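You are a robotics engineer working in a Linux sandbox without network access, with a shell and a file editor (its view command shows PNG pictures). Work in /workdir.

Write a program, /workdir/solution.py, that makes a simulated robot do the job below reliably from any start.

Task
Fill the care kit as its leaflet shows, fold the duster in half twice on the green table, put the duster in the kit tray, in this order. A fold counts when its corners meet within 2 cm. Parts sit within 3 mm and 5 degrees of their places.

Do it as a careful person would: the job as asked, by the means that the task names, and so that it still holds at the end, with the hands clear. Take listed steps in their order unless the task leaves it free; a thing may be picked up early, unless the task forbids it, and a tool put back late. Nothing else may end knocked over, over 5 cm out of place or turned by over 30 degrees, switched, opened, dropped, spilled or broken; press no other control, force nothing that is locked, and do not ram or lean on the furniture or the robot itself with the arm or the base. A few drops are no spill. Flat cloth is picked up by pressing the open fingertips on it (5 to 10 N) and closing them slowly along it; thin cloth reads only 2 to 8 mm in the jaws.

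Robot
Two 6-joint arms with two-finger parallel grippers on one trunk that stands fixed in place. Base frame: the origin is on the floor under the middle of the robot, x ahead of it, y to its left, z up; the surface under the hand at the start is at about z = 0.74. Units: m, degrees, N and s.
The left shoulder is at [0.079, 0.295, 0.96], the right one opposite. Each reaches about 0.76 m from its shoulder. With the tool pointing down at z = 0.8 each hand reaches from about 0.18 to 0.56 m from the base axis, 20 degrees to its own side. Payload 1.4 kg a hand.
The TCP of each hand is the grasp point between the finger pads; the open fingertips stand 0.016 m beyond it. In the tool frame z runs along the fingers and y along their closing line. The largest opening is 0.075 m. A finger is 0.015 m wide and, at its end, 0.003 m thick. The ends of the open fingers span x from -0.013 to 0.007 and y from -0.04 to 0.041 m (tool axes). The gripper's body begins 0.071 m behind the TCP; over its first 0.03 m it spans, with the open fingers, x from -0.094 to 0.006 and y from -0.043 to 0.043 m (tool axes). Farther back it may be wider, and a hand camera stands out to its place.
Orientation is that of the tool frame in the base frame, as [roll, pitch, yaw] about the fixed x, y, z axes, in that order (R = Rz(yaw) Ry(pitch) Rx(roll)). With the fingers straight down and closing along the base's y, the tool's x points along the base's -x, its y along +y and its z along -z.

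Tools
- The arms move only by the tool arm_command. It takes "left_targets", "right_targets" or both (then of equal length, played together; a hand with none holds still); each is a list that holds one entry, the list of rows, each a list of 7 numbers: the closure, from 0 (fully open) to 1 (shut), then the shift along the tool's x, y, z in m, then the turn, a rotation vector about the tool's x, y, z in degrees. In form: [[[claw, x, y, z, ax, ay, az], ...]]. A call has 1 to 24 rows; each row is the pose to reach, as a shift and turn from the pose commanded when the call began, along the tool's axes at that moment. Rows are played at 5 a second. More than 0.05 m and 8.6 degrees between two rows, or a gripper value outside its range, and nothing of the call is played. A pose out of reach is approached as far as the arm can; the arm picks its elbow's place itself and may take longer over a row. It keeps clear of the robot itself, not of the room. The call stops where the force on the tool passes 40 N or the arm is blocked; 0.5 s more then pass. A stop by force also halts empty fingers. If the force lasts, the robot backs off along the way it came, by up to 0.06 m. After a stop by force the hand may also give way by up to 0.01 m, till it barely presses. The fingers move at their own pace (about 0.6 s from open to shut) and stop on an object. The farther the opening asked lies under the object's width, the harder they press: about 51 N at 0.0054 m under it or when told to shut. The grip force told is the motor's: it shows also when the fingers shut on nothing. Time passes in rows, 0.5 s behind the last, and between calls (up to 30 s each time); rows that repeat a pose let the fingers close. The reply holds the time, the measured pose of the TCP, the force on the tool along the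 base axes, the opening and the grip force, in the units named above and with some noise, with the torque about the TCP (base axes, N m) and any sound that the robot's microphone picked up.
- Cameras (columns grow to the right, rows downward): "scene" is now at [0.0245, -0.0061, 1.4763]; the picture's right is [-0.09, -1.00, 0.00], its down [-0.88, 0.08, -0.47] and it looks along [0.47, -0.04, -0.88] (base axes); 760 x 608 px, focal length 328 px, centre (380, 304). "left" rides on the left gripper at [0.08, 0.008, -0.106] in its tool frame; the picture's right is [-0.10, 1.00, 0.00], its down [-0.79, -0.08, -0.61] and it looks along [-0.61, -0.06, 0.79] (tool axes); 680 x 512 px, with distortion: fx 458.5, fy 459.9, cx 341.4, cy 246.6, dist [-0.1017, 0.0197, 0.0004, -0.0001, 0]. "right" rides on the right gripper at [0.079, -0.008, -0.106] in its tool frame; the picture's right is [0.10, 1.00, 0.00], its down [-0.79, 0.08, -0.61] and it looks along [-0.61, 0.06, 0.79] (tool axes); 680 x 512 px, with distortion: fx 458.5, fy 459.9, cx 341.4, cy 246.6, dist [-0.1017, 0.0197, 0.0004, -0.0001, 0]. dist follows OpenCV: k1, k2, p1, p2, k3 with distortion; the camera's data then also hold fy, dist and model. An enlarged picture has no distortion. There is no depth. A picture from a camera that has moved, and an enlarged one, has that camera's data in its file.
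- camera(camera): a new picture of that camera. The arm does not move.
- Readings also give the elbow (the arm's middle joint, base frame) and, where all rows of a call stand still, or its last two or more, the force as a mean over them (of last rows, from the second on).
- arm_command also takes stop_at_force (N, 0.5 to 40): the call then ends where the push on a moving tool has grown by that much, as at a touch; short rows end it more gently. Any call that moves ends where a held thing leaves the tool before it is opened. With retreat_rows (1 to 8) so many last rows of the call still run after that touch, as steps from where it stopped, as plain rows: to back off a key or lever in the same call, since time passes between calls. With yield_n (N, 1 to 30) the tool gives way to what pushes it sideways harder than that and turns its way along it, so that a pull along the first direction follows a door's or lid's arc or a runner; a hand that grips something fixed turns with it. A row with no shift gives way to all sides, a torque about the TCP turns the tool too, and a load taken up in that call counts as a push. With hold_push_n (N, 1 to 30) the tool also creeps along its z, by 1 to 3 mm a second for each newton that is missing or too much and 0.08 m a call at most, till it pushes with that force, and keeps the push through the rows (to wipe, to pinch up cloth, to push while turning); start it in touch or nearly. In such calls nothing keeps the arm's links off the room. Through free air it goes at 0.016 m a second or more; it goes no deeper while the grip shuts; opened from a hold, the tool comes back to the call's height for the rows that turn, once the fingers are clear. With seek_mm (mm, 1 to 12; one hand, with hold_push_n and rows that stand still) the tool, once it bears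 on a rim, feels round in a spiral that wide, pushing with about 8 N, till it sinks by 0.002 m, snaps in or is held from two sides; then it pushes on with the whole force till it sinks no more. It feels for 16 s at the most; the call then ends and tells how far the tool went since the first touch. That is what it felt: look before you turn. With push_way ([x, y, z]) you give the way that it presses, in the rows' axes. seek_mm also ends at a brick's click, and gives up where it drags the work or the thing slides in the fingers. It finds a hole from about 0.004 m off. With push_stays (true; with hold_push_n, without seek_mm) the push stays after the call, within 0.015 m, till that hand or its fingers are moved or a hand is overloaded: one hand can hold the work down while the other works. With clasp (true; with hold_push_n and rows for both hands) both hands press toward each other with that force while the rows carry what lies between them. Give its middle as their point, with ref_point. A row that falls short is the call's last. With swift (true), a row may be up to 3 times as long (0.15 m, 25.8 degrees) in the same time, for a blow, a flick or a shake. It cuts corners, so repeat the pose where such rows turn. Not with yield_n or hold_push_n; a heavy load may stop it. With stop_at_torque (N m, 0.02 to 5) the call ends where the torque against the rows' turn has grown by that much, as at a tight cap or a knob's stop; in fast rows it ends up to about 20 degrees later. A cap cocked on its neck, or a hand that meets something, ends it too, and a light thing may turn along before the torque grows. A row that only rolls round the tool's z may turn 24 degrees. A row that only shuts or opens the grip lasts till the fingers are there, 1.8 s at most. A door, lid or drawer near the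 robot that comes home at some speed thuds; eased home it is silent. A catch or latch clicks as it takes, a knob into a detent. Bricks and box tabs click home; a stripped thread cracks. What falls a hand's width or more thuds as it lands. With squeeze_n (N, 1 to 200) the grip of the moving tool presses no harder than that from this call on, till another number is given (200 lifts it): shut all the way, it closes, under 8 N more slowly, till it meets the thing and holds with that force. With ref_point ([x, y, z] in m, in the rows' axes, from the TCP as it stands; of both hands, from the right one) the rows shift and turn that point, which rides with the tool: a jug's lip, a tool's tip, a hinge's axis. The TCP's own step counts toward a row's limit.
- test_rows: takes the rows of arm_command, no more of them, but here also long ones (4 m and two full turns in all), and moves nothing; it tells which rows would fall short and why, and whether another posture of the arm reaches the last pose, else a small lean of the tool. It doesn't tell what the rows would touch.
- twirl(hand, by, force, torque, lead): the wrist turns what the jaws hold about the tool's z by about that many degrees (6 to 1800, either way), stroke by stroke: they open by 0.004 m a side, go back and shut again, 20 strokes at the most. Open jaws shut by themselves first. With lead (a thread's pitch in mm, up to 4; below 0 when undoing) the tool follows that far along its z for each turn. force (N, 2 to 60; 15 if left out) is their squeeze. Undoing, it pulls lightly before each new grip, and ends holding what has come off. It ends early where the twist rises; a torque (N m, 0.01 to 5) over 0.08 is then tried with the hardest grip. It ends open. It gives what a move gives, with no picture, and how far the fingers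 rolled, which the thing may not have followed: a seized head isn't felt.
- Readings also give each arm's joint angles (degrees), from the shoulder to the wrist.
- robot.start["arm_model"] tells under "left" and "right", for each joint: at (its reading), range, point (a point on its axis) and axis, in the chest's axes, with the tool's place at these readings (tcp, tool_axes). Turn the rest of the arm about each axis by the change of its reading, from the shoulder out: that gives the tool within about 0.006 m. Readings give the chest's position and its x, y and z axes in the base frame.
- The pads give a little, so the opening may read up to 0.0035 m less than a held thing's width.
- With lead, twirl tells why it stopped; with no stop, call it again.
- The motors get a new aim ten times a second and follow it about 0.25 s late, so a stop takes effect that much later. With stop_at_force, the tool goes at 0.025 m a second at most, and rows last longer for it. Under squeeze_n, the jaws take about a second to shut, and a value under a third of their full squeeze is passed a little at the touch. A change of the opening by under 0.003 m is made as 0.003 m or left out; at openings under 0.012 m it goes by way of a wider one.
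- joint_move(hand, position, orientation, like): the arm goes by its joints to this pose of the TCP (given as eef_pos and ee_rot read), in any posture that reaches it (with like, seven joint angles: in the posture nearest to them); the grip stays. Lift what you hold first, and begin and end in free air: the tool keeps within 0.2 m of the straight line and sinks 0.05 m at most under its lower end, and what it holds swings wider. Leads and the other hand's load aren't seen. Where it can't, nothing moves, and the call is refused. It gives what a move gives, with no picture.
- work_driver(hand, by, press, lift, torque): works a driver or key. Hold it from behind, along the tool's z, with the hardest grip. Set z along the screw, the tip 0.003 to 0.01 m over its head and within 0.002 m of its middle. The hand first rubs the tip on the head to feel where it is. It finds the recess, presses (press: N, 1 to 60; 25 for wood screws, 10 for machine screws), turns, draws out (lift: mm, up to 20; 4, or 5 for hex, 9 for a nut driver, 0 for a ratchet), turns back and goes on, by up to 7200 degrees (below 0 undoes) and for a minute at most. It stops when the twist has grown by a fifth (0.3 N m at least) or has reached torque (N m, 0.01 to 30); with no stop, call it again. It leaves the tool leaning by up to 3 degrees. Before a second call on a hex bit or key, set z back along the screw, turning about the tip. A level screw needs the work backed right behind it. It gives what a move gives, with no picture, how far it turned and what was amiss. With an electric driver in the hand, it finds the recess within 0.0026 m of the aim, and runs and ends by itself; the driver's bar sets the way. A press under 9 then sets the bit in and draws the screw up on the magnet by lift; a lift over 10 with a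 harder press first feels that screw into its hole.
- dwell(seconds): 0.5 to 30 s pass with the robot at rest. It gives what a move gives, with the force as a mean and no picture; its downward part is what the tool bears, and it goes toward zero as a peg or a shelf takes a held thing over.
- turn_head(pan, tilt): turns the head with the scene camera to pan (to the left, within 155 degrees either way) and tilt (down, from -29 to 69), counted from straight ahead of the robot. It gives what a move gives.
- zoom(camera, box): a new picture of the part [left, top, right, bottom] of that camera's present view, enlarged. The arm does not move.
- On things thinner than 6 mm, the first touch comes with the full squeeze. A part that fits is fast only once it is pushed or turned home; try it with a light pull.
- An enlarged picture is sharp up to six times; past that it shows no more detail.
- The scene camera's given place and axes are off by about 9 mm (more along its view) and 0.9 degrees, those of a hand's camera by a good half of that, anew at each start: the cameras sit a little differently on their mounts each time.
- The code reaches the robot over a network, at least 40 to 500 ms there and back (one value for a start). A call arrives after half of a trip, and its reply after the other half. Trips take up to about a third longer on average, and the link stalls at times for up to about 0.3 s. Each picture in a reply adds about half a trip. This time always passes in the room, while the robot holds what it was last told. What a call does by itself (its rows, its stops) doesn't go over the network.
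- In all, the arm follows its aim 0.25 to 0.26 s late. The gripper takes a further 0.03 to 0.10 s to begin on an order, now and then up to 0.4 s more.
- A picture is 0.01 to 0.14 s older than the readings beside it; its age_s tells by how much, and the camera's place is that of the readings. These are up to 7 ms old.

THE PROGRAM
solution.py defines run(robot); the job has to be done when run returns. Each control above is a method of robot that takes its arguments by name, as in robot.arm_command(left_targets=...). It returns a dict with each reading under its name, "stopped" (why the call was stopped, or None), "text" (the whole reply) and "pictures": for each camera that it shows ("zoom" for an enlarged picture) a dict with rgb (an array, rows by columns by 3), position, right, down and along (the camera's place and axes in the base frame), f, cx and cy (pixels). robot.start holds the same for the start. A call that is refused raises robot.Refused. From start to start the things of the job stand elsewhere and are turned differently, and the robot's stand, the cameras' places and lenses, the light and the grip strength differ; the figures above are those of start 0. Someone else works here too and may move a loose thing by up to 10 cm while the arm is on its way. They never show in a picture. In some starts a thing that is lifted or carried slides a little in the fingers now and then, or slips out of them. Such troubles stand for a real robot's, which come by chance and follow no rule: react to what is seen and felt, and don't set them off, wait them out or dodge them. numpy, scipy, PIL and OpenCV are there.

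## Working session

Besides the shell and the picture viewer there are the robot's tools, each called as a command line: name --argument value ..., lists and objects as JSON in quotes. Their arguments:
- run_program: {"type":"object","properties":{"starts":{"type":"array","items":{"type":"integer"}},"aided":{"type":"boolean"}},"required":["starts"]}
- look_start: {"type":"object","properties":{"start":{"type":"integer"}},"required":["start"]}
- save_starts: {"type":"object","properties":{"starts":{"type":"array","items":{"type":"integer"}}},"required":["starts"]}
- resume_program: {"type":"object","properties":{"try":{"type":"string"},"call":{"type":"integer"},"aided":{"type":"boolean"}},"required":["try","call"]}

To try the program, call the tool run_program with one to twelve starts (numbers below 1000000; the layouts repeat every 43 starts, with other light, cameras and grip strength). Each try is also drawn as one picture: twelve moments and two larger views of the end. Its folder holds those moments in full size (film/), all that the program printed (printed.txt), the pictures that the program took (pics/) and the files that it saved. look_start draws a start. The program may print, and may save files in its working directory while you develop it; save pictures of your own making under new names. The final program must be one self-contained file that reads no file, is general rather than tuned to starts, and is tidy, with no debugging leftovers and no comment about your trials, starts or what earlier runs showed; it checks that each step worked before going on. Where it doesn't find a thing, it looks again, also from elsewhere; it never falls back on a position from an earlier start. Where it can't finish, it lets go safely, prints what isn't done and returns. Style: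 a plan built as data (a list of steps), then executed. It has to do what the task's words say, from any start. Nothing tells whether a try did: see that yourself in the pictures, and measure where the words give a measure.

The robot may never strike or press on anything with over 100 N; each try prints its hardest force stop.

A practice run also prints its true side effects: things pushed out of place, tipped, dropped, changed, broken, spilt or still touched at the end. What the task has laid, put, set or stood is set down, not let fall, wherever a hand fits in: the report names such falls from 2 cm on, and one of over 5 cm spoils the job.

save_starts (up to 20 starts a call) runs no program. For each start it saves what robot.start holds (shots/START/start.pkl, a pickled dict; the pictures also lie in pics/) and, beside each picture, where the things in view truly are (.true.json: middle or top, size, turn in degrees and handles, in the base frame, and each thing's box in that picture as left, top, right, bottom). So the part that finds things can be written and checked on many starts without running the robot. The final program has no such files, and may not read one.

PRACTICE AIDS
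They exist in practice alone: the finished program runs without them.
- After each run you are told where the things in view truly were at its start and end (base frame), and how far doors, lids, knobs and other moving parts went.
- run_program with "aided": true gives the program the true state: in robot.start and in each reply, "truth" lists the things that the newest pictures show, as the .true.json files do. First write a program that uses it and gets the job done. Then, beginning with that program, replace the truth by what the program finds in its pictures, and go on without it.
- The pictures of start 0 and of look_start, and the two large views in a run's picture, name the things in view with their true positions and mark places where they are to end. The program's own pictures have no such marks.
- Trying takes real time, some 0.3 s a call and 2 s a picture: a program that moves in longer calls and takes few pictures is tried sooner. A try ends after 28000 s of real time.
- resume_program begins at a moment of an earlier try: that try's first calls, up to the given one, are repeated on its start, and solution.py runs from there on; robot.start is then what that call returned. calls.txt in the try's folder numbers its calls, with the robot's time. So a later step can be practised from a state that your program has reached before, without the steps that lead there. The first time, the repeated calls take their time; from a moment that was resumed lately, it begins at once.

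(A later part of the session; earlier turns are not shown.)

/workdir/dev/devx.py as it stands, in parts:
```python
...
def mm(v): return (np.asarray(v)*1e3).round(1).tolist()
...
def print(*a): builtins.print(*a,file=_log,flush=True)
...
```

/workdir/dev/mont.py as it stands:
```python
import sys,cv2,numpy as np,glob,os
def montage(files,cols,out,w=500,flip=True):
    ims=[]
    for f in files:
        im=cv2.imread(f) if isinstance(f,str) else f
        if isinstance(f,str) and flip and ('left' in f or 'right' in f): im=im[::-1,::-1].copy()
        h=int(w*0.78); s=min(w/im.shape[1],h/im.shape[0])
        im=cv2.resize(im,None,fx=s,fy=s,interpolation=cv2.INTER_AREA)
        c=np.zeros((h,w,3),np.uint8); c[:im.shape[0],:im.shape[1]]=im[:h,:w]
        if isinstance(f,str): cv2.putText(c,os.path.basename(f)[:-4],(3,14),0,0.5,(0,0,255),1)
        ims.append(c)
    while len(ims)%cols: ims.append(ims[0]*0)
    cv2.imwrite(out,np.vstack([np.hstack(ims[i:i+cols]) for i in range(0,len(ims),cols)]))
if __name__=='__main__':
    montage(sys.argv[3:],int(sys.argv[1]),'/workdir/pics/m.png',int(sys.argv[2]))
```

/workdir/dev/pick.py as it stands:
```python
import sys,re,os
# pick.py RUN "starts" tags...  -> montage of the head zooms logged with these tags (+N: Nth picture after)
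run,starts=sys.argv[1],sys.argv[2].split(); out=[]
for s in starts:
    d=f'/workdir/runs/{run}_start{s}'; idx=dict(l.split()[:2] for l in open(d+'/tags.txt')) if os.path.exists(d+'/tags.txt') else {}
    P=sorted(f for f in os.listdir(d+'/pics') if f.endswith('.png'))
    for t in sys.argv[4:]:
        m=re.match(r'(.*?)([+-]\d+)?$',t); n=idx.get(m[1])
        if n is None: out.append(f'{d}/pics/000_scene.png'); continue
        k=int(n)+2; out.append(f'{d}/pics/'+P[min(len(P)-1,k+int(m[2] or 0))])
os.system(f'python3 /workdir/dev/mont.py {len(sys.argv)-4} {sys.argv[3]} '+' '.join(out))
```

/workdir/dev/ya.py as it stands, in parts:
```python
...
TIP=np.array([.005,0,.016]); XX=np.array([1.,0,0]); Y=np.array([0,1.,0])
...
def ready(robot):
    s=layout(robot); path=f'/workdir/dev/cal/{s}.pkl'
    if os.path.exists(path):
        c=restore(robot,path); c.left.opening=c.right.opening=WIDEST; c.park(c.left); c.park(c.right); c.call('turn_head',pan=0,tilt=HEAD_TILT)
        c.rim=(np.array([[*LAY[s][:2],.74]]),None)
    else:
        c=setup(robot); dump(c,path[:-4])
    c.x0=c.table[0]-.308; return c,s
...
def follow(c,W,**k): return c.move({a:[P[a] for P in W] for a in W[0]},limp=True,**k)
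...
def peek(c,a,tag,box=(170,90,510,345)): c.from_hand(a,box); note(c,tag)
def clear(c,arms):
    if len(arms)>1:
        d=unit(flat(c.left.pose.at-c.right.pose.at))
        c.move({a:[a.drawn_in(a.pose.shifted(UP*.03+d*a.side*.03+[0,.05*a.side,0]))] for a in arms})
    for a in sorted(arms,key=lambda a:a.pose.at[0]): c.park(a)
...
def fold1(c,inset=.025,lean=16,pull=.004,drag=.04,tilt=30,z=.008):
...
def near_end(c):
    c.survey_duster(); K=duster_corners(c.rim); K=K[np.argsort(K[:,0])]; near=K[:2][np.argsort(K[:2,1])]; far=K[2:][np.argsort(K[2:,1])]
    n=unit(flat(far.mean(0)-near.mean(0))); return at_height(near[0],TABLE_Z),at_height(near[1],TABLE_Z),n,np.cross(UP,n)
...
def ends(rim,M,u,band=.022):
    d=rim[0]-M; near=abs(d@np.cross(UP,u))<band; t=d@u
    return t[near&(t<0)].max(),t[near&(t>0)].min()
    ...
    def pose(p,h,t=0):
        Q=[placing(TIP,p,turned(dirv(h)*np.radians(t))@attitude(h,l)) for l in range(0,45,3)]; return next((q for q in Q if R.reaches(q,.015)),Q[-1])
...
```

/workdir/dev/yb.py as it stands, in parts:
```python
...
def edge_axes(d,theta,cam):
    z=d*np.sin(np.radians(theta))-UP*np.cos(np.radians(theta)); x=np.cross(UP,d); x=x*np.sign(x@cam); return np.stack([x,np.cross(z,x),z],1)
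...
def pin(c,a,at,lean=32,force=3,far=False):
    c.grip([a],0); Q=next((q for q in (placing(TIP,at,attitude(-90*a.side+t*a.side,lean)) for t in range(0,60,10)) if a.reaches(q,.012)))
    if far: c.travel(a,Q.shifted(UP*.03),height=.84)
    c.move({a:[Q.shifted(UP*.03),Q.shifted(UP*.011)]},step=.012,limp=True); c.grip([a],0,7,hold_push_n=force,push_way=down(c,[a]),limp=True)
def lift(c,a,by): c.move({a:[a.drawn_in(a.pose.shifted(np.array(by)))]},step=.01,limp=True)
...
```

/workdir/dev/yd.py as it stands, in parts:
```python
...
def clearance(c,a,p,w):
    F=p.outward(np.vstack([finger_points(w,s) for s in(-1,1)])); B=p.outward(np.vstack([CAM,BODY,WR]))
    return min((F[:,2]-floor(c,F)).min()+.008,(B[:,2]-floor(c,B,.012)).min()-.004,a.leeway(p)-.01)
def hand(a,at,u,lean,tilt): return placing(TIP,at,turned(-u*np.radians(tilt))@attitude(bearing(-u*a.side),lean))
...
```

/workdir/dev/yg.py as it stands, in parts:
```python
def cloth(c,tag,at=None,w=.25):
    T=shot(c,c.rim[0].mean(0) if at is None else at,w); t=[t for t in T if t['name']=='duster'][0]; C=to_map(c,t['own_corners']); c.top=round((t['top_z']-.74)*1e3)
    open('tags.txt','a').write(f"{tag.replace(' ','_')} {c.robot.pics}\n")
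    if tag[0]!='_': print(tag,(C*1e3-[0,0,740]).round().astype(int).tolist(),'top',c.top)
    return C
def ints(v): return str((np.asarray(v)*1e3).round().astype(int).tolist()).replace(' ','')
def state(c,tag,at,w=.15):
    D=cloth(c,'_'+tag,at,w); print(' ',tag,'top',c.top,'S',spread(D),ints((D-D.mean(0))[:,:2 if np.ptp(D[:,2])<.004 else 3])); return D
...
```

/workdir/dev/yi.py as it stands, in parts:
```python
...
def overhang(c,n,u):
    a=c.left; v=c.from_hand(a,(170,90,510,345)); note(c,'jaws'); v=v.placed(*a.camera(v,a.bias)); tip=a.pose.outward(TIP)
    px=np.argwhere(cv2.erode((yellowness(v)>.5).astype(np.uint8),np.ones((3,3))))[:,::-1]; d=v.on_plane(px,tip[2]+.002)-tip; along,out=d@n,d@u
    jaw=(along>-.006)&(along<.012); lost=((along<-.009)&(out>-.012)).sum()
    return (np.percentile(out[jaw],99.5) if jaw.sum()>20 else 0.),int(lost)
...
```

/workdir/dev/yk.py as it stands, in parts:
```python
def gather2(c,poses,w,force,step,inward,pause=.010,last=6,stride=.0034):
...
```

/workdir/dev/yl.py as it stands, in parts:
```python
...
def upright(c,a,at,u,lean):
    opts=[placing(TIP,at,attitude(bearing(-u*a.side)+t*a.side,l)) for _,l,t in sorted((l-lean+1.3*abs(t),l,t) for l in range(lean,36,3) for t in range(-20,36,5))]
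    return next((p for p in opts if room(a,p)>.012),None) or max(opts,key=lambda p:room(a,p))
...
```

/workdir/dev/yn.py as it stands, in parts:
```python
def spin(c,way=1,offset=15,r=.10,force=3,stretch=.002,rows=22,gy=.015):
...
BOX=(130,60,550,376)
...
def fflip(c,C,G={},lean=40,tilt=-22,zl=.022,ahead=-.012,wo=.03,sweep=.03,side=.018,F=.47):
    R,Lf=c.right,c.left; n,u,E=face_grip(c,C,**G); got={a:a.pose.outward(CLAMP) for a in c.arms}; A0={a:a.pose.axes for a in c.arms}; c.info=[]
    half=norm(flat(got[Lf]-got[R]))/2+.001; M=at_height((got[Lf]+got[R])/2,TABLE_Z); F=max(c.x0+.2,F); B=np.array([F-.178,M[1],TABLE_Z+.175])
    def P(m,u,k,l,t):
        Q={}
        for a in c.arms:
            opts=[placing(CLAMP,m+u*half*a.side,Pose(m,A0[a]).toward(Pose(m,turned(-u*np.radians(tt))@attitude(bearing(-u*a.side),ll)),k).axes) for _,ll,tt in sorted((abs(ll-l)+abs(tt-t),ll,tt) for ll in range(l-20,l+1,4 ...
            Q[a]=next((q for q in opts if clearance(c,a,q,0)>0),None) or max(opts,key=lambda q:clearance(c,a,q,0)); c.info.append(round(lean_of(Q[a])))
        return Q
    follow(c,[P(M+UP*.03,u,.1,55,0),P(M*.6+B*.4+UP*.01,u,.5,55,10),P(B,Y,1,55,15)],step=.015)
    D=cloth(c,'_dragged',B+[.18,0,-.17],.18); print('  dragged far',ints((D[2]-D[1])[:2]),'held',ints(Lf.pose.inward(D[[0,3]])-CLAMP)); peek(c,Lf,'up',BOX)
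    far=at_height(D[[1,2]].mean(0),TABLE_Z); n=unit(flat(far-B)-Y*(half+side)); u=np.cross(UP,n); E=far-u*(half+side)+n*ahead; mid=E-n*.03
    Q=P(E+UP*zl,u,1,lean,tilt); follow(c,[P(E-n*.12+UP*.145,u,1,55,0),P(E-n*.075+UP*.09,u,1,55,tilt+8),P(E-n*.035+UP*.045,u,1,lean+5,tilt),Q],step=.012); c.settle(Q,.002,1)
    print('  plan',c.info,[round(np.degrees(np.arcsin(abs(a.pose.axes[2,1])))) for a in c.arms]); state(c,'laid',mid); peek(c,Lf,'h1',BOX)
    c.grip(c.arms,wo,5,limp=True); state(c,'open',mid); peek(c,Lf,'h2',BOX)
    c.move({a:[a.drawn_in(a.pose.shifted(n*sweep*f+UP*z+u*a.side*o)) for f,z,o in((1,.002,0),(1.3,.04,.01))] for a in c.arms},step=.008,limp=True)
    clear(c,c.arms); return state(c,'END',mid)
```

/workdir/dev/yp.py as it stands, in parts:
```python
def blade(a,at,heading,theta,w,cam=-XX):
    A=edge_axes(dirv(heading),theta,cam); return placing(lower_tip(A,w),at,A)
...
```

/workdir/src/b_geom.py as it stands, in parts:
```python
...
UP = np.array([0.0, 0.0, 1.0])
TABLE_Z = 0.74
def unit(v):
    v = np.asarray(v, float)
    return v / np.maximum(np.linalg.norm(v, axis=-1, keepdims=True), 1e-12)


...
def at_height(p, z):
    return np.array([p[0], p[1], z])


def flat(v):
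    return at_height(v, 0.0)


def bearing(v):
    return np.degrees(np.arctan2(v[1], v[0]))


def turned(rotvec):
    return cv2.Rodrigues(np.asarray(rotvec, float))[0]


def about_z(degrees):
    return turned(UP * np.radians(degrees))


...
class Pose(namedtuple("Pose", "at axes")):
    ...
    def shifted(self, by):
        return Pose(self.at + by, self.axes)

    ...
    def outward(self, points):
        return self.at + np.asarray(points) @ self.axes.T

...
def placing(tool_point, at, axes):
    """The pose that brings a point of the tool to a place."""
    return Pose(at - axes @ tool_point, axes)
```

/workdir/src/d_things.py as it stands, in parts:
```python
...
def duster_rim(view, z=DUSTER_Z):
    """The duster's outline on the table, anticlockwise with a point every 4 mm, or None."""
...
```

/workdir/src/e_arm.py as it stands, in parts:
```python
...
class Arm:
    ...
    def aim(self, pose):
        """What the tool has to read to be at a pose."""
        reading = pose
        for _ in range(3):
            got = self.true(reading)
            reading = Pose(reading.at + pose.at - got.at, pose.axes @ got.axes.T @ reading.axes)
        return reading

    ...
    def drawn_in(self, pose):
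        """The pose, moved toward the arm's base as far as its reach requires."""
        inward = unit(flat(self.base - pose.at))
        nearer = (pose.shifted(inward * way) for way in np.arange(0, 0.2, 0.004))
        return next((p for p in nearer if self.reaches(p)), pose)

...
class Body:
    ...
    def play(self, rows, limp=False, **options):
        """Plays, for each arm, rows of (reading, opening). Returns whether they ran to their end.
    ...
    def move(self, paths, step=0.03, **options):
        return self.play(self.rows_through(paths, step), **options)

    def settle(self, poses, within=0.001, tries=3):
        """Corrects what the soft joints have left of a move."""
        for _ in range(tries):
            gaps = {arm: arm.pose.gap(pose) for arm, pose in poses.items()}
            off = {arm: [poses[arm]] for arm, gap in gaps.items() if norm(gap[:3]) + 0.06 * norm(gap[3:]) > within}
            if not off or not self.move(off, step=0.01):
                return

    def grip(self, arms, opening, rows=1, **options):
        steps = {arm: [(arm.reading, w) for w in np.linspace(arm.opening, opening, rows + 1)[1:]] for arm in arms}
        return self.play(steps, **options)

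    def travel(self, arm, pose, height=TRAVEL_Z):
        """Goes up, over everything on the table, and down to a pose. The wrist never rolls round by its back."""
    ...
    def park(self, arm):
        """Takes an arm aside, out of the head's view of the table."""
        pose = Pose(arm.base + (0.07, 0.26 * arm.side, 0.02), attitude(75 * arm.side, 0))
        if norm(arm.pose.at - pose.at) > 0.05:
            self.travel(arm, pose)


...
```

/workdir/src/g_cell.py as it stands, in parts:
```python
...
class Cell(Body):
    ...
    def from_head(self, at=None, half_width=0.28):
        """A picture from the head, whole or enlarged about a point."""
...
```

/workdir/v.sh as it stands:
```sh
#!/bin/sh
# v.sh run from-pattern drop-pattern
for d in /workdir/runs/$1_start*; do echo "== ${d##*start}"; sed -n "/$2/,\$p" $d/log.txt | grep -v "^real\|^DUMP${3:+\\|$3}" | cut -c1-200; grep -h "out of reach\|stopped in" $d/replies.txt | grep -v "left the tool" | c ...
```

View /workdir/pics/m.png

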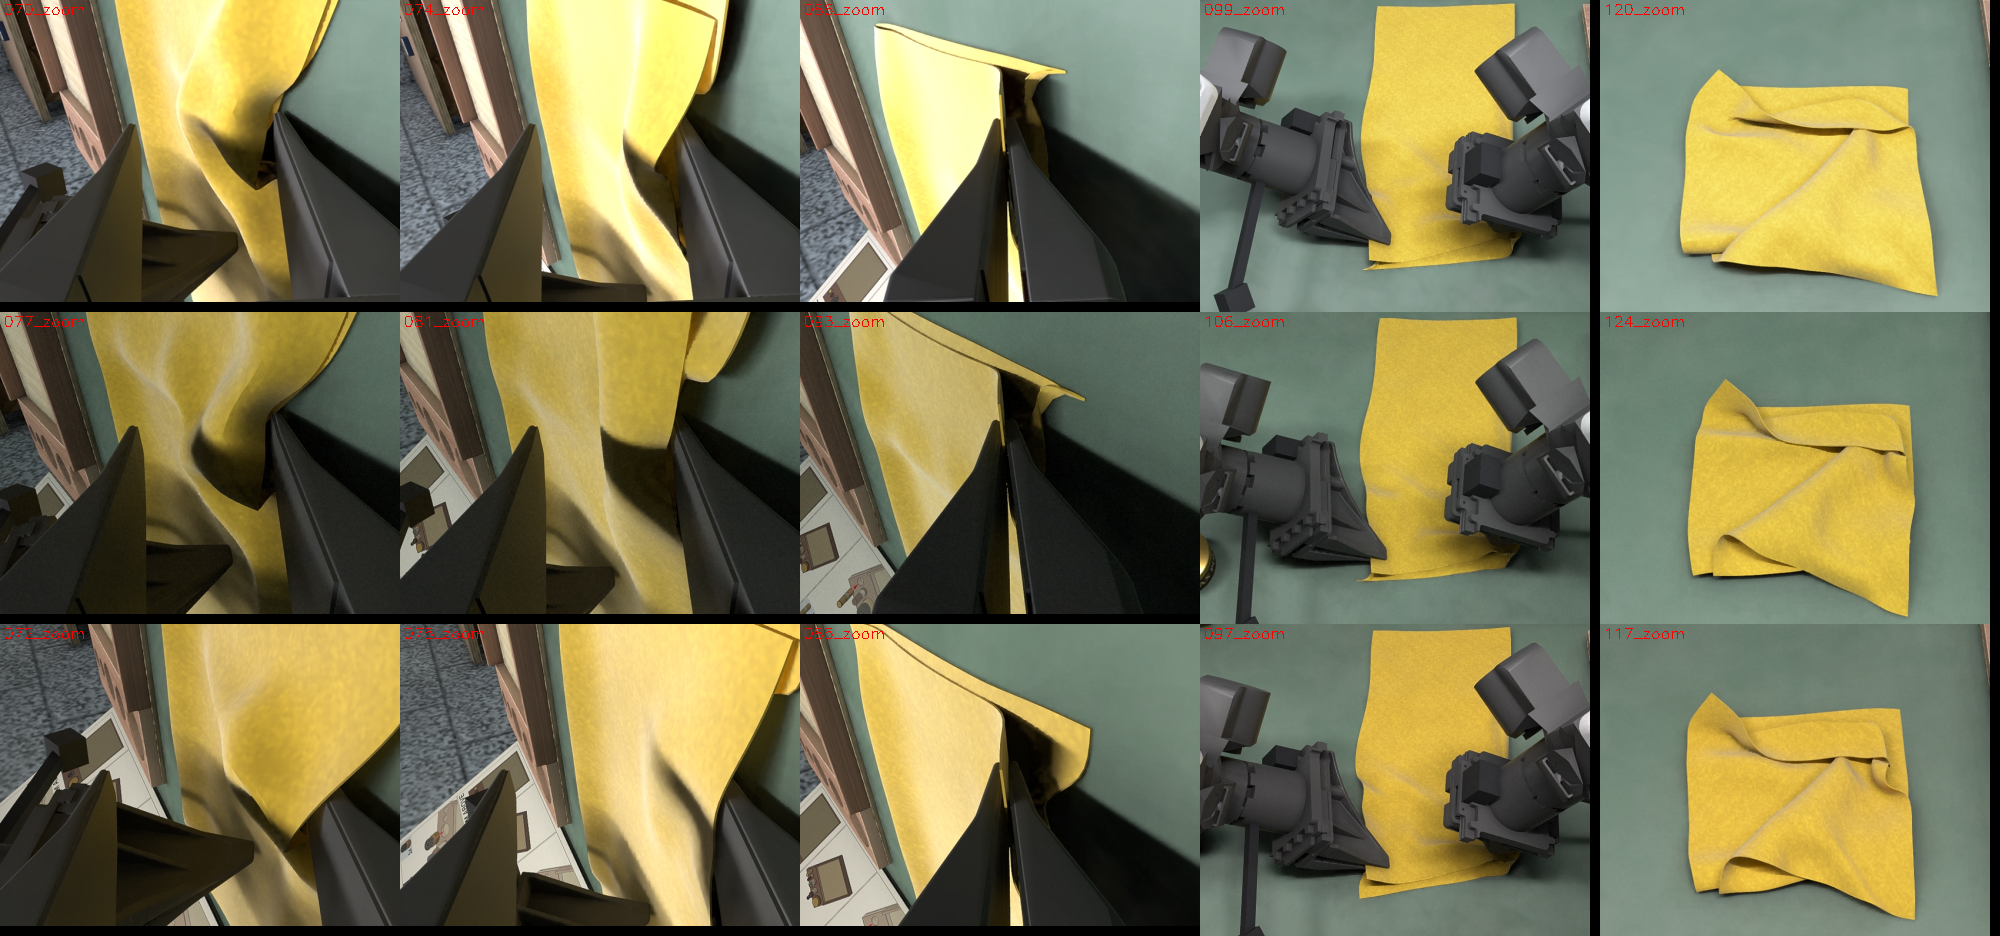

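```bash
cd /workdir
cat > dev/yq.py <<'EOF'
def rolled(u,theta,tau,rho):
    A=edge_axes(u,theta,-XX); return turned(-u*np.radians(tau))@A@about_z(rho*np.sign(A[2,1]))
def tube_grip(c,C,ds=.02,theta=50,w=.045,reach=.026,gap=.001,pd=.075,pn=.03,pinned=True):
    R,Lf=c.right,c.left; Cl,O,n,u=near_end(c); M=(Cl+O)/2+n*(ds+.008); t0,t1=ends(c.rim,M,u,.01); E=M+u*t0-n*.008
    P=lambda d,z=gap,w=w:blade(R,E+u*d+UP*z,bearing(u),theta,w)
    if pinned: pin(c,Lf,E+u*pd+n*pn,32,far=True)
    c.grip([R],w); c.travel(R,P(-.02,.04),height=.84); c.move({R:[P(-.012,.005)]},step=.02); c.settle({R:P(-.012)},tries=2); peek(c,R,'r0',BOX)
    c.move({R:[P(reach)]*2},step=.006,limp=True); off=ints(R.pose.at-P(reach).at); peek(c,R,'r1',BOX)
    c.play({R:[(R.aim(P(reach+.002*k,gap+.002*k,w*(1-k))),w*(1-k)) for k in [.15,.3,.45,.6,.75,1,1,1,1]]},limp=True); peek(c,R,'r2',BOX)
    if pinned: lift(c,Lf,UP*.04); c.park(Lf)
    D=cloth(c,'_tube',M+n*.1,.2); print('  tube',off,mm(R.width),round(R.squeeze),'moved',ints(np.c_[(D-C)@n,(D-C)@u][[0,3,1,2]]),'room',round(clearance(c,R,P(-.012),w)*1e3)); return D,n,u,E
def f2(c,C,T={},a0=-.004,w=.041,force=9,ia=.014,lean=28,st=.0005,tilt=-25,grip=.036,zl=.012,side=.017,wo=.03,fwd=.008,rz=.018,rback=0.,F=.47,slack=.002,first=None):
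    R,Lf=c.right,c.left; D,n,u,E=tube_grip(c,C,**T); c.info=[]; ds=T.get('ds',.02)
    rim=duster_rim(c.from_head(E+n*.06+u*.08,.2))[0]; O=at_height(rim[(rim@(u-n)).argmax()],TABLE_Z); near=rim[(abs((rim-O)@u+.016)<.01)&((rim-O)@n<.02)]; e=np.median((near-O)@n); print('  edge-B0',mm((O-D[0])@n+e),'corner',ints(np.c_[(O-D)@n,(O-D)@u][[0,3]]))
    got=gather2(c,{Lf:upright(c,Lf,O+n*(e+a0+w/2-.003)-u*ia,u,lean)},w,force,{Lf:st},n); over,lost=overhang(c,n,u); got[R]=R.pose.outward(TIP)
    D=cloth(c,'_both',E+n*.1,.2); print('  both',ints(np.c_[(D-got[Lf])@n,(D-got[Lf])@u][[0,3]]),'lost',lost,'skew',mm((got[Lf]-got[R])@n))
    half=(got[Lf]-got[R])@u/2-slack/2; M=at_height((got[Lf]+got[R])/2,TABLE_Z); F=max(c.x0+.2,F); B=np.array([F-.178,M[1],TABLE_Z+.17]); th0=T.get('theta',50)
    def P(m,u,t,theta,rho,dr=np.zeros(3)):
        n=np.cross(u,UP); L=[hand(Lf,m+u*half,u,lean,tt) for tt in sorted(range(t-20,t+41,3),key=lambda tt:abs(tt-t))]
        O=sorted((abs(a-theta)+abs(b-t)+abs(r-rho),a,b,r) for a in range(theta-25,theta+1,5) for b in range(t-10,t+41,5) for r in range(rho-30,rho+1,5))
        mk=lambda o:placing(TIP,m-u*half+dr,rolled(u,*o[1:])); o=next((o for o in O if clearance(c,R,mk(o),0)>0),O[0]); c.info.append(o[1:])
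        return {Lf:next((q for q in L if clearance(c,Lf,q,0)>0),L[0]),R:mk(o)}
    follow(c,[P(M+UP*.03,u,5,th0,15),P(M*.6+B*.4+UP*.01,u,10,60,45),P(B,Y,10,70,70)],step=.015)
    D=cloth(c,'_dragged',B+[.18,0,-.17],.18); print('  dragged far',ints((D[2]-D[1])[:2]),'at',mm(D[1,0]),'held',ints(D[[0,3]]-Lf.pose.outward(TIP))); peek(c,R,'up',BOX)
    far=at_height(D[[1,2]].mean(0),TABLE_Z); n=unit(flat(far-B)-Y*(half+side)); u=np.cross(UP,n); E=far-u*(half+side)-n*grip; mid=E-n*.03; dr=n*(grip-ds-.008-rback)+UP*(rz-zl)
    Q=P(E+UP*zl,u,tilt,40,105,dr); follow(c,[P(E-n*.12+UP*.135,u,0,70,90,dr*.3),P(E-n*.075+UP*.075,u,tilt+8,60,100,dr*.6),P(E-n*.04+UP*.035,u,tilt,45,105,dr),Q],step=.012); c.settle(Q,.002,1)
    print('  plan',c.info); state(c,'laid',mid); peek(c,Lf,'h1',BOX); peek(c,R,'h1r',BOX)
    for arms in ([c.arms] if first is None else [[getattr(c,first)],[a for a in c.arms if a.name!=first]]):
        c.grip(arms,wo,6,limp=True); c.move({a:[a.drawn_in(a.pose.shifted(n*fwd*k+UP*z)) for k,z in((1,.004),(1.3,.04))] for a in arms},step=.008,limp=True); state(c,'open',mid)
    clear(c,c.arms); D=state(c,'END',mid); print('   vs far',ints(np.c_[(D-far)@n,(D-far)@u,D[:,2]-.74][[0,3,1,2]])); return D
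EOF
cat > dev/y1.py <<'EOF'
def experiment(robot):
    c,s=ready(robot); fold1(c); C=spin(c,1)
    P={0:dict(),8:dict(T=dict(ds=.03),first='right'),10:dict(T=dict(ds=.014,theta=55,w=.04),first='left'),14:dict(fwd=.025),28:dict(T=dict(ds=.025,pd=.06,reach=.022),fwd=.02,force=6),29:dict(T=dict(pinned=False,ds=.025),force=12)}[s]; print('VAR',P)
    f2(c,C,**P)
EOF
./mk.sh dev/ya.py dev/yb.py dev/yd.py dev/yg.py dev/yi.py dev/yk.py dev/yl.py dev/yn.py dev/yp.py dev/yq.py dev/y1.py
```

```text
(no output)
```

run_program --starts '[0,8,10,14,28,29]' --aided true

```text
start 0: the program ran to its end; ended at 142 s after 79 calls; force stops 0; side effects: none; picture: runs/057_start0/film.png
truly, at the start (base frame, m): polish tin middle [0.356, 0.335, 0.755], turned 120.0 degrees; oil bottle middle [0.445, 0.283, 0.779], turned 68.0 degrees; buffing brush middle [0.637, 0.288, 0.759], turned 42.0 degrees; filler stick middle [0.701, 0.227, 0.765], turned -64.0 degrees; filler stick middle [0.264, 0.264, 0.765], turned -78.0 degrees; duster middle [0.423, 0.032, 0.74], its own corners [[0.253, 0.196, 0.741], [0.262, -0.128, 0.741], [0.585, -0.125, 0.741], [0.576, 0.198, 0.741]], 100% lying open; green table top [0.535, -0.02, 0.74], turned -90.0 degrees; kit tray top [0.389, -0.286, 0.745], turned -90.0 degrees; kit tray middle [0.43, -0.286, 0.753], turned -90.0 degrees
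truly, at the end (base frame, m): polish tin middle [0.356, 0.335, 0.755], turned 120.0 degrees; oil bottle middle [0.445, 0.283, 0.779], turned 68.0 degrees; buffing brush middle [0.637, 0.288, 0.759], turned 42.0 degrees; filler stick middle [0.701, 0.227, 0.765], turned -64.0 degrees; filler stick middle [0.264, 0.264, 0.765], turned -78.0 degrees; duster middle [0.406, 0.031, 0.747], its own corners [[0.469, 0.095, 0.754], [0.489, 0.096, 0.741], [0.492, 0.096, 0.742], [0.475, 0.089, 0.756]], 26% lying open; green table top [0.535, -0.02, 0.74], turned -90.0 degrees; kit tray top [0.389, -0.286, 0.745], turned -90.0 degrees

start 8: the program ran to its end; ended at 165 s after 83 calls; force stops 0; side effects: none; picture: runs/057_start8/film.png
truly, at the start (base frame, m): polish tin middle [0.301, 0.248, 0.755], turned 179.0 degrees; oil bottle middle [0.621, 0.328, 0.779], turned 78.0 degrees; buffing brush middle [0.386, 0.275, 0.759], turned 40.0 degrees; filler stick middle [0.478, 0.333, 0.765], turned -32.0 degrees; filler stick middle [0.456, 0.285, 0.765], turned -167.0 degrees; duster middle [0.434, 0.024, 0.74], its own corners [[0.269, 0.193, 0.741], [0.268, -0.131, 0.741], [0.591, -0.137, 0.741], [0.592, 0.186, 0.741]], 100% lying open; green table top [0.535, -0.02, 0.74], turned -90.0 degrees; kit tray top [0.389, -0.286, 0.745], turned -90.0 degrees; kit tray middle [0.43, -0.286, 0.753], turned -90.0 degrees
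truly, at the end (base frame, m): polish tin middle [0.301, 0.248, 0.755], turned 179.0 degrees; oil bottle middle [0.621, 0.328, 0.779], turned 78.0 degrees; buffing brush middle [0.386, 0.275, 0.759], turned 40.0 degrees; filler stick middle [0.478, 0.333, 0.765], turned -32.0 degrees; filler stick middle [0.456, 0.285, 0.765], turned -167.0 degrees; duster middle [0.416, 0.059, 0.747], its own corners [[0.484, 0.103, 0.756], [0.511, 0.119, 0.741], [0.508, 0.132, 0.741], [0.502, 0.102, 0.758]], 28% lying open; green table top [0.535, -0.02, 0.74], turned -90.0 degrees; kit tray top [0.389, -0.286, 0.745], turned -90.0 degrees

start 10: the program ran to its end; ended at 159 s after 83 calls; force stops 0; side effects: none; picture: runs/057_start10/film.png
truly, at the start (base frame, m): polish tin middle [0.428, 0.342, 0.755], turned -80.0 degrees; oil bottle middle [0.648, 0.422, 0.779], turned -50.0 degrees; buffing brush middle [0.514, 0.308, 0.759], turned -131.0 degrees; filler stick middle [0.561, 0.388, 0.765], turned 73.0 degrees; filler stick middle [0.338, 0.396, 0.765], turned 82.0 degrees; duster middle [0.489, 0.084, 0.74], its own corners [[0.312, 0.242, 0.741], [0.333, -0.081, 0.741], [0.655, -0.067, 0.741], [0.635, 0.256, 0.741]], 100% lying open; green table top [0.585, 0.03, 0.74], turned -90.0 degrees; kit tray top [0.439, -0.236, 0.745], turned -90.0 degrees; kit tray middle [0.48, -0.236, 0.753], turned -90.0 degrees
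truly, at the end (base frame, m): polish tin middle [0.428, 0.342, 0.755], turned -80.0 degrees; oil bottle middle [0.648, 0.422, 0.779], turned -50.0 degrees; buffing brush middle [0.514, 0.308, 0.759], turned -131.0 degrees; filler stick middle [0.561, 0.388, 0.765], turned 73.0 degrees; filler stick middle [0.338, 0.396, 0.765], turned 82.0 degrees; duster middle [0.433, 0.049, 0.745], its own corners [[0.466, 0.136, 0.758], [0.492, 0.143, 0.741], [0.493, 0.145, 0.742], [0.494, 0.126, 0.745]], 27% lying open; green table top [0.585, 0.03, 0.74], turned -90.0 degrees; kit tray top [0.439, -0.236, 0.745], turned -90.0 degrees

start 14: the program ran to its end; ended at 148 s after 80 calls; force stops 0; side effects: none; picture: runs/057_start14/film.png
truly, at the start (base frame, m): polish tin middle [0.423, 0.418, 0.755], turned 28.0 degrees; oil bottle middle [0.679, 0.383, 0.779], turned -144.0 degrees; buffing brush middle [0.544, 0.39, 0.759], turned 39.0 degrees; filler stick middle [0.738, 0.304, 0.765], turned 170.0 degrees; filler stick middle [0.523, 0.318, 0.765], turned 159.0 degrees; duster middle [0.537, 0.109, 0.74], its own corners [[0.358, 0.264, 0.741], [0.383, -0.058, 0.741], [0.705, -0.04, 0.741], [0.68, 0.282, 0.741]], 100% lying open; green table top [0.635, 0.03, 0.74], turned -90.0 degrees; kit tray top [0.489, -0.236, 0.745], turned -90.0 degrees; kit tray middle [0.53, -0.236, 0.753], turned -90.0 degrees
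truly, at the end (base frame, m): polish tin middle [0.423, 0.418, 0.755], turned 28.0 degrees; oil bottle middle [0.679, 0.383, 0.779], turned -144.0 degrees; buffing brush middle [0.544, 0.39, 0.759], turned 39.0 degrees; filler stick middle [0.738, 0.304, 0.765], turned 170.0 degrees; filler stick middle [0.523, 0.318, 0.765], turned 159.0 degrees; duster middle [0.465, 0.081, 0.747], its own corners [[0.527, 0.147, 0.754], [0.541, 0.151, 0.741], [0.545, 0.153, 0.742], [0.533, 0.14, 0.757]], 26% lying open; green table top [0.635, 0.03, 0.74], turned -90.0 degrees; kit tray top [0.489, -0.236, 0.745], turned -90.0 degrees

start 28: the program ran to its end; ended at 151 s after 79 calls; force stops 0; side effects: none; picture: runs/057_start28/film.png
truly, at the start (base frame, m): polish tin middle [0.632, 0.287, 0.755], turned 166.0 degrees; oil bottle middle [0.336, 0.251, 0.779], turned -75.0 degrees; buffing brush middle [0.282, 0.401, 0.759], turned -177.0 degrees; filler stick middle [0.551, 0.331, 0.765], turned 133.0 degrees; filler stick middle [0.334, 0.373, 0.765], turned -18.0 degrees; duster middle [0.435, 0.049, 0.74], its own corners [[0.238, 0.181, 0.741], [0.303, -0.136, 0.741], [0.621, -0.077, 0.741], [0.556, 0.239, 0.741]], 100% lying open; green table top [0.535, -0.02, 0.74], turned -90.0 degrees; kit tray top [0.389, -0.286, 0.745], turned -90.0 degrees; kit tray middle [0.43, -0.286, 0.753], turned -90.0 degrees
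truly, at the end (base frame, m): polish tin middle [0.632, 0.287, 0.755], turned 166.0 degrees; oil bottle middle [0.336, 0.251, 0.779], turned -75.0 degrees; buffing brush middle [0.282, 0.401, 0.759], turned -177.0 degrees; filler stick middle [0.551, 0.331, 0.765], turned 133.0 degrees; filler stick middle [0.334, 0.373, 0.765], turned -18.0 degrees; duster middle [0.403, 0.014, 0.744], its own corners [[0.461, 0.093, 0.756], [0.473, 0.099, 0.741], [0.477, 0.101, 0.742], [0.465, 0.082, 0.756]], 28% lying open; green table top [0.535, -0.02, 0.74], turned -90.0 degrees; kit tray top [0.389, -0.286, 0.745], turned -90.0 degrees

start 29: the program ran to its end; ended at 144 s after 72 calls; force stops 0; side effects: none; picture: runs/057_start29/film.png
truly, at the start (base frame, m): polish tin middle [0.556, 0.252, 0.755], turned -106.0 degrees; oil bottle middle [0.402, 0.236, 0.779], turned -160.0 degrees; buffing brush middle [0.468, 0.302, 0.759], turned -52.0 degrees; filler stick middle [0.468, 0.389, 0.765], turned -61.0 degrees; filler stick middle [0.609, 0.331, 0.765], turned 7.0 degrees; duster middle [0.549, 0.019, 0.74], its own corners [[0.373, 0.178, 0.741], [0.391, -0.145, 0.741], [0.714, -0.133, 0.741], [0.696, 0.189, 0.741]], 100% lying open; green table top [0.635, -0.02, 0.74], turned -90.0 degrees; kit tray top [0.489, -0.286, 0.745], turned -90.0 degrees; kit tray middle [0.53, -0.286, 0.753], turned -90.0 degrees
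truly, at the end (base frame, m): polish tin middle [0.556, 0.252, 0.755], turned -106.0 degrees; oil bottle middle [0.402, 0.236, 0.779], turned -159.0 degrees; buffing brush middle [0.468, 0.302, 0.759], turned -52.0 degrees; filler stick middle [0.468, 0.389, 0.765], turned -61.0 degrees; filler stick middle [0.609, 0.331, 0.765], turned 7.0 degrees; duster middle [0.474, -0.009, 0.746], its own corners [[0.484, 0.082, 0.756], [0.54, 0.087, 0.741], [0.54, 0.09, 0.742], [0.479, 0.064, 0.754]], 28% lying open; green table top [0.635, -0.02, 0.74], turned -90.0 degrees; kit tray top [0.489, -0.286, 0.745], turned -90.0 degrees
```

```bash
cd /workdir && ./v.sh 057 spun; python3 dev/pick.py 057 "0 8 10 14 28 29" 280 r1 r2 jaws _dragged _laid h1r _END
```

```text
== 0
spun None GAPS [3,-5] [4,0] angle -4
VAR {}
  tube [0,-2,0] 0.0 37 moved [[3,4],[3,4],[0,0],[0,0]] room -4
  edge-B0 1.1 corner [[1,0],[-3,5]]
 shut ['[14,-7,0]'] [9.0] [(5.0, 35)] calls 2 None
  both [[-1,16],[1,8]] lost 0 skew 7.9
  dragged far [3,1] at 485.2 held [[2,16,1],[1,7,3]]
  plan [(45, 5, 15), (55, 10, 45), (65, 10, 70), (15, -20, 90), (60, 0, 85), (50, -17, 90), (20, -25, 85)]
  laid top 40 S 37.4 [[-17,0,4],[14,4,-6],[18,5,-5],[-15,-9,7]]
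  open top 39 S 26.0 [[-12,1,6],[8,2,-7],[11,2,-6],[-6,-5,8]]
  END top 39 S 26.0 [[-12,1,6],[8,2,-7],[11,2,-6],[-6,-5,8]]
   vs far [[-22,0,14],[-16,-7,16],[-2,0,1],[1,-1,2]]
== 10
spun None GAPS [4,-4] [5,1] angle -4
VAR {'T': {'ds': 0.014, 'theta': 55, 'w': 0.04}, 'first': 'left'}
  tube [-1,-1,1] 3.0 16 moved [[-2,-2],[-3,-6],[-2,0],[-1,-1]] room -14
  edge-B0 1.9 corner [[0,-1],[-3,7]]
 shut ['[12,-7,-1]'] [9.2] [(2.6, 22)] calls 2 None
  both [[3,16],[2,9]] lost 261 skew 6.4
  dragged far [2,3] at 482.3 held [[0,15,1],[-2,8,9]]
  plan [(45, 5, 15), (55, 10, 45), (60, 10, 70), (25, -15, 90), (60, 0, 80), (55, -17, 85), (35, -25, 90)]
  laid top 29 S 42.0 [[-19,-5,3],[16,7,-8],[17,10,-7],[-14,-11,12]]
  open top 29 S 40.6 [[-28,-1,8],[8,5,-5],[9,7,-4],[10,-12,-1]]
  open top 34 S 32.6 [[-20,-2,11],[6,6,-6],[7,8,-5],[8,-11,-2]]
  END top 34 S 32.6 [[-20,-2,11],[6,6,-6],[7,8,-5],[8,-11,-2]]
   vs far [[-24,-4,18],[3,-17,5],[3,0,1],[4,2,2]]
== 14
spun None GAPS [3,-4] [8,1] angle -6
VAR {'fwd': 0.025}
  tube [-1,-1,-2] 0.0 42 moved [[0,3],[0,2],[0,0],[0,-1]] room -4
  edge-B0 1.4 corner [[2,-1],[-1,4]]
 shut ['[10,-4,-1]'] [9.5] [(2.9, 56)] calls 2 None
  both [[3,14],[3,8]] lost 0 skew 1.1
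  dragged far [3,2] at 522.3 held [[0,15,0],[0,9,2]]
  plan [(45, 5, 15), (55, 10, 45), (65, 10, 70), (35, -5, 90), (55, 0, 85), (55, -17, 85), (35, -20, 90)]
  laid top 41 S 38.5 [[-17,-1,6],[15,3,-8],[18,5,-7],[-15,-7,8]]
  open top 38 S 23.2 [[-10,-1,5],[5,3,-8],[9,5,-7],[-4,-8,8]]
  END top 38 S 23.2 [[-10,-1,5],[5,3,-8],[9,5,-7],[-4,-8,8]]
   vs far [[-18,-3,14],[-12,-10,17],[-3,0,1],[1,2,2]]
== 28
spun None GAPS [5,-5] [5,1] angle -3
VAR {'T': {'ds': 0.025, 'pd': 0.06, 'reach': 0.022}, 'fwd': 0.02, 'force': 6}
  tube [-1,0,0] 2.2 9 moved [[0,1],[-1,-2],[-1,0],[-1,0]] room -4
  edge-B0 2.6 corner [[1,-2],[-3,6]]
 shut ['[9,-6,1]'] [9.0] [(3.0, 60)] calls 2 None
  both [[1,16],[1,6]] lost 0 skew -5.9
  dragged far [5,2] at 477.3 held [[0,17,0],[0,7,4]]
  plan [(45, 5, 15), (55, 10, 45), (70, 10, 70), (15, -20, 90), (65, 0, 85), (50, -17, 90), (30, -25, 95)]
  laid top 48 S 41.1 [[-18,-1,4],[14,5,-6],[19,7,-5],[-15,-11,8]]
  open top 25 S 26.5 [[-8,-1,7],[4,5,-8],[8,7,-7],[-4,-12,7]]
  END top 25 S 26.5 [[-8,-1,7],[4,5,-8],[8,7,-7],[-4,-12,7]]
   vs far [[-13,-2,16],[-9,-13,16],[0,3,1],[4,5,2]]
== 29
spun None GAPS [3,-7] [5,0] angle -3
VAR {'T': {'pinned': False, 'ds': 0.025}, 'force': 12}
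  tube [-2,-1,0] 2.6 15 moved [[5,10],[1,0],[0,0],[1,-1]] room -4
  edge-B0 1.1 corner [[1,-1],[1,16]]
 shut ['[10,-6,-2]'] [7.5] [(2.6, 22)] calls 2 None
  both [[2,8],[1,-3]] lost 554 skew -0.1
  dragged far [1,3] at 527.5 held [[0,9,12],[0,-3,-1]]
  plan [(45, 5, 15), (55, 10, 45), (70, 10, 70), (25, -15, 85), (65, 0, 75), (50, -17, 85), (30, -30, 90)]
  laid top 42 S 53.8 [[-18,-6,16],[20,10,-10],[20,13,-9],[-22,-18,4]]
  open top 51 S 67.4 [[-27,1,8],[29,7,-7],[29,10,-6],[-32,-17,6]]
  END top 51 S 67.4 [[-27,1,8],[29,7,-7],[29,10,-6],[-32,-17,6]]
   vs far [[-52,-3,16],[-57,-21,14],[3,5,1],[3,8,2]]
== 8
spun None GAPS [6,-4] [4,2] angle -5
VAR {'T': {'ds': 0.03}, 'first': 'right'}
  tube [-1,-1,0] 0.0 40 moved [[3,3],[3,2],[0,0],[0,-1]] room -4
  edge-B0 0.6 corner [[0,0],[-6,4]]
 shut ['[10,-8,1]'] [9.6] [(2.1, 18)] calls 2 None
  both [[2,-2],[2,-4]] lost 143 skew -7.9
  dragged far [-4,14] at 505.5 held [[0,-1,12],[-1,-3,20]]
  plan [(45, 5, 15), (55, 10, 45), (70, 10, 70), (35, -15, 95), (70, 0, 90), (60, -17, 95), (40, -25, 95)]
  laid top 50 S 48.3 [[-17,-12,7],[17,5,-11],[13,19,-11],[-14,-13,13]]
  open top 50 S 48.3 [[-17,-12,7],[17,6,-11],[13,19,-11],[-14,-13,13]]
  open top 48 S 40.5 [[-17,-11,7],[10,5,-8],[7,18,-8],[1,-12,8]]
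  END top 48 S 40.5 [[-17,-11,7],[10,5,-8],[7,18,-8],[1,-12,9]]
   vs far [[-25,-18,16],[-7,-22,18],[4,-7,1],[3,7,1]]
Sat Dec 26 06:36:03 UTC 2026
```

View /workdir/pics/m.png

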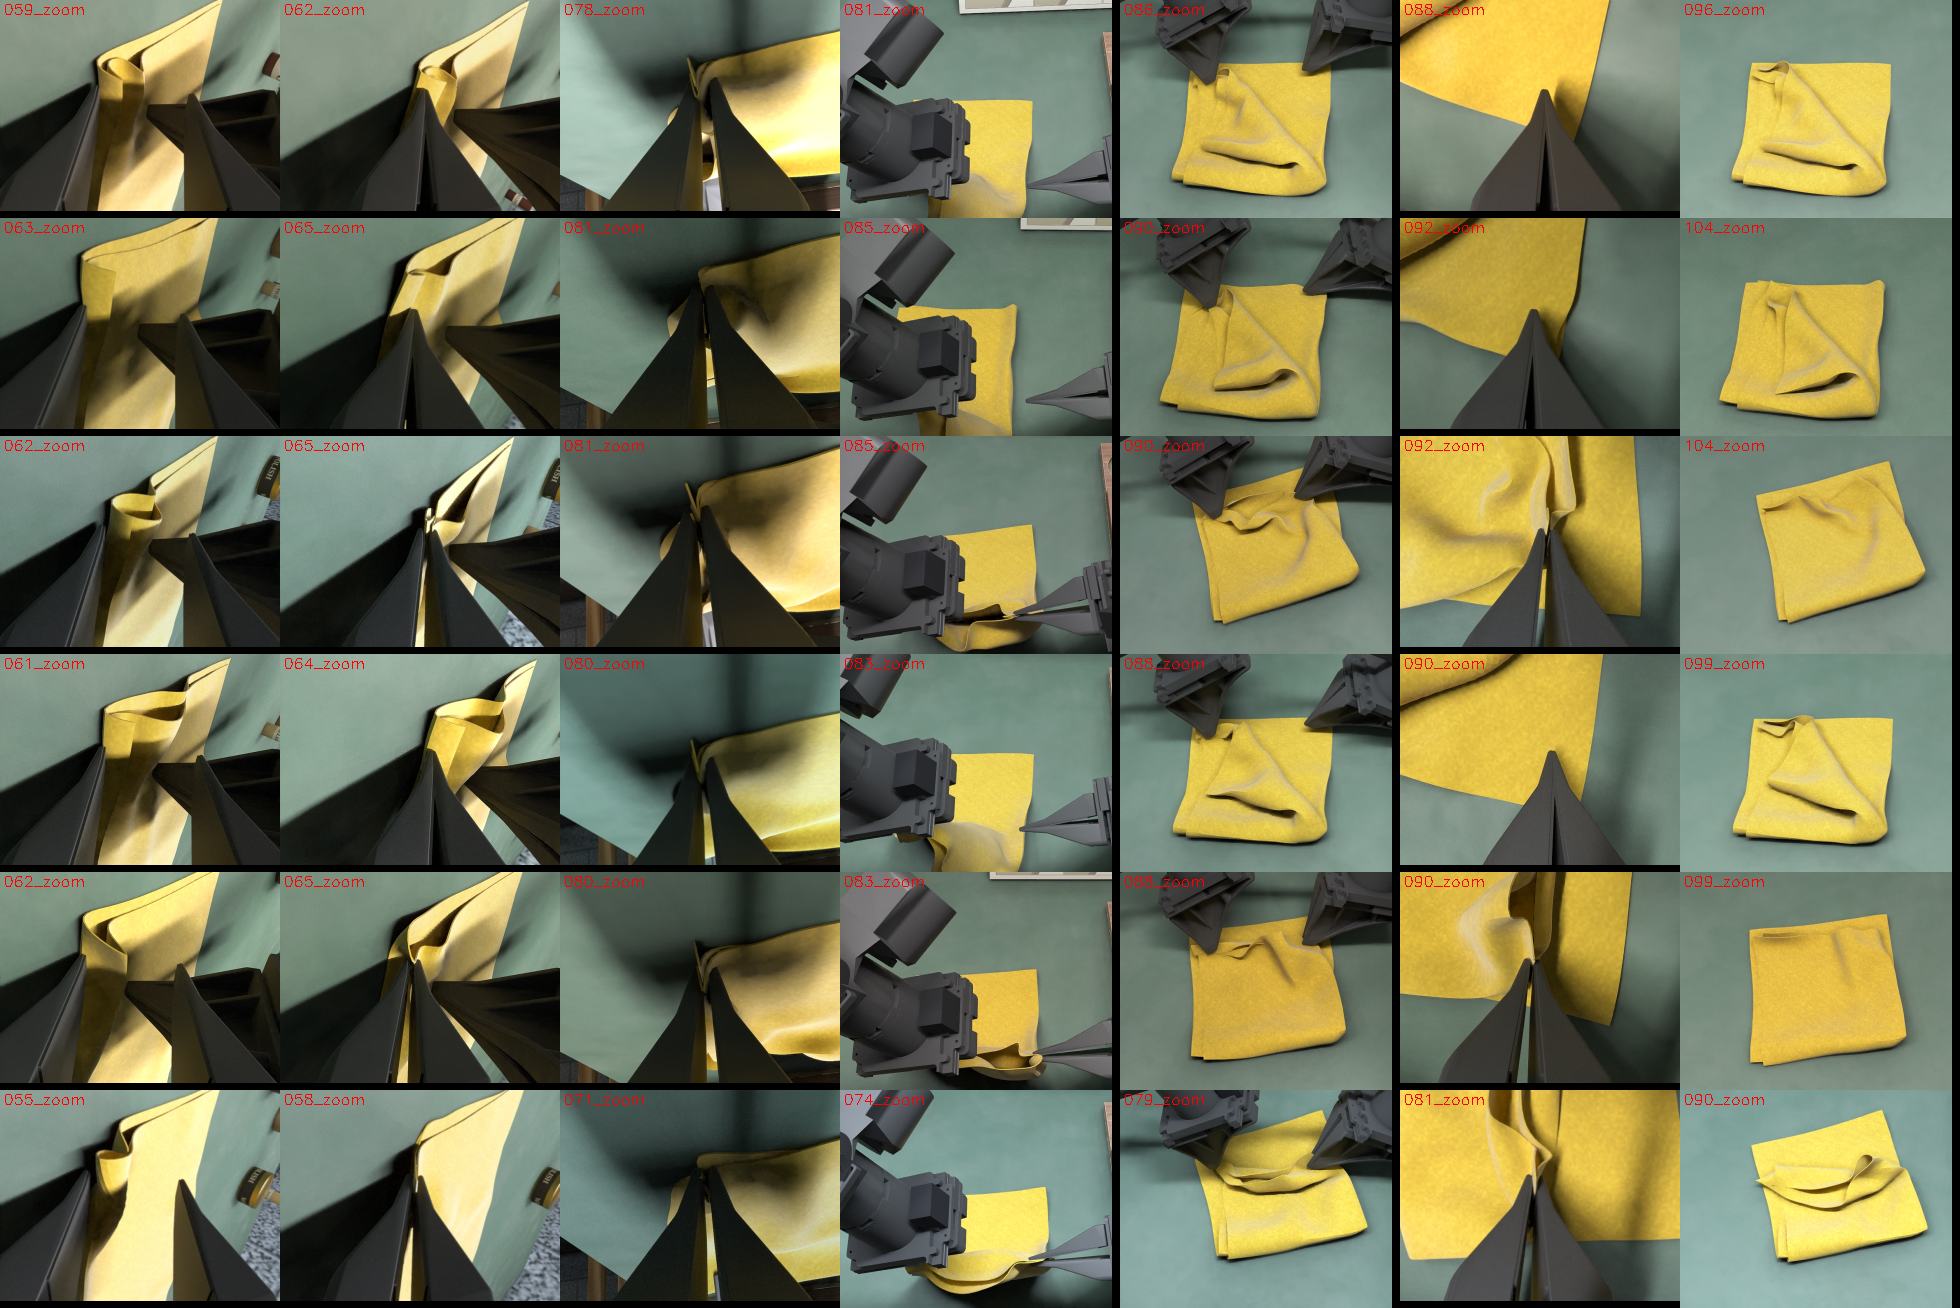

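```bash
cd /workdir && python3 dev/pick.py 057 "28 10" 640 h1 _open _END
```

```text
(no output)
```

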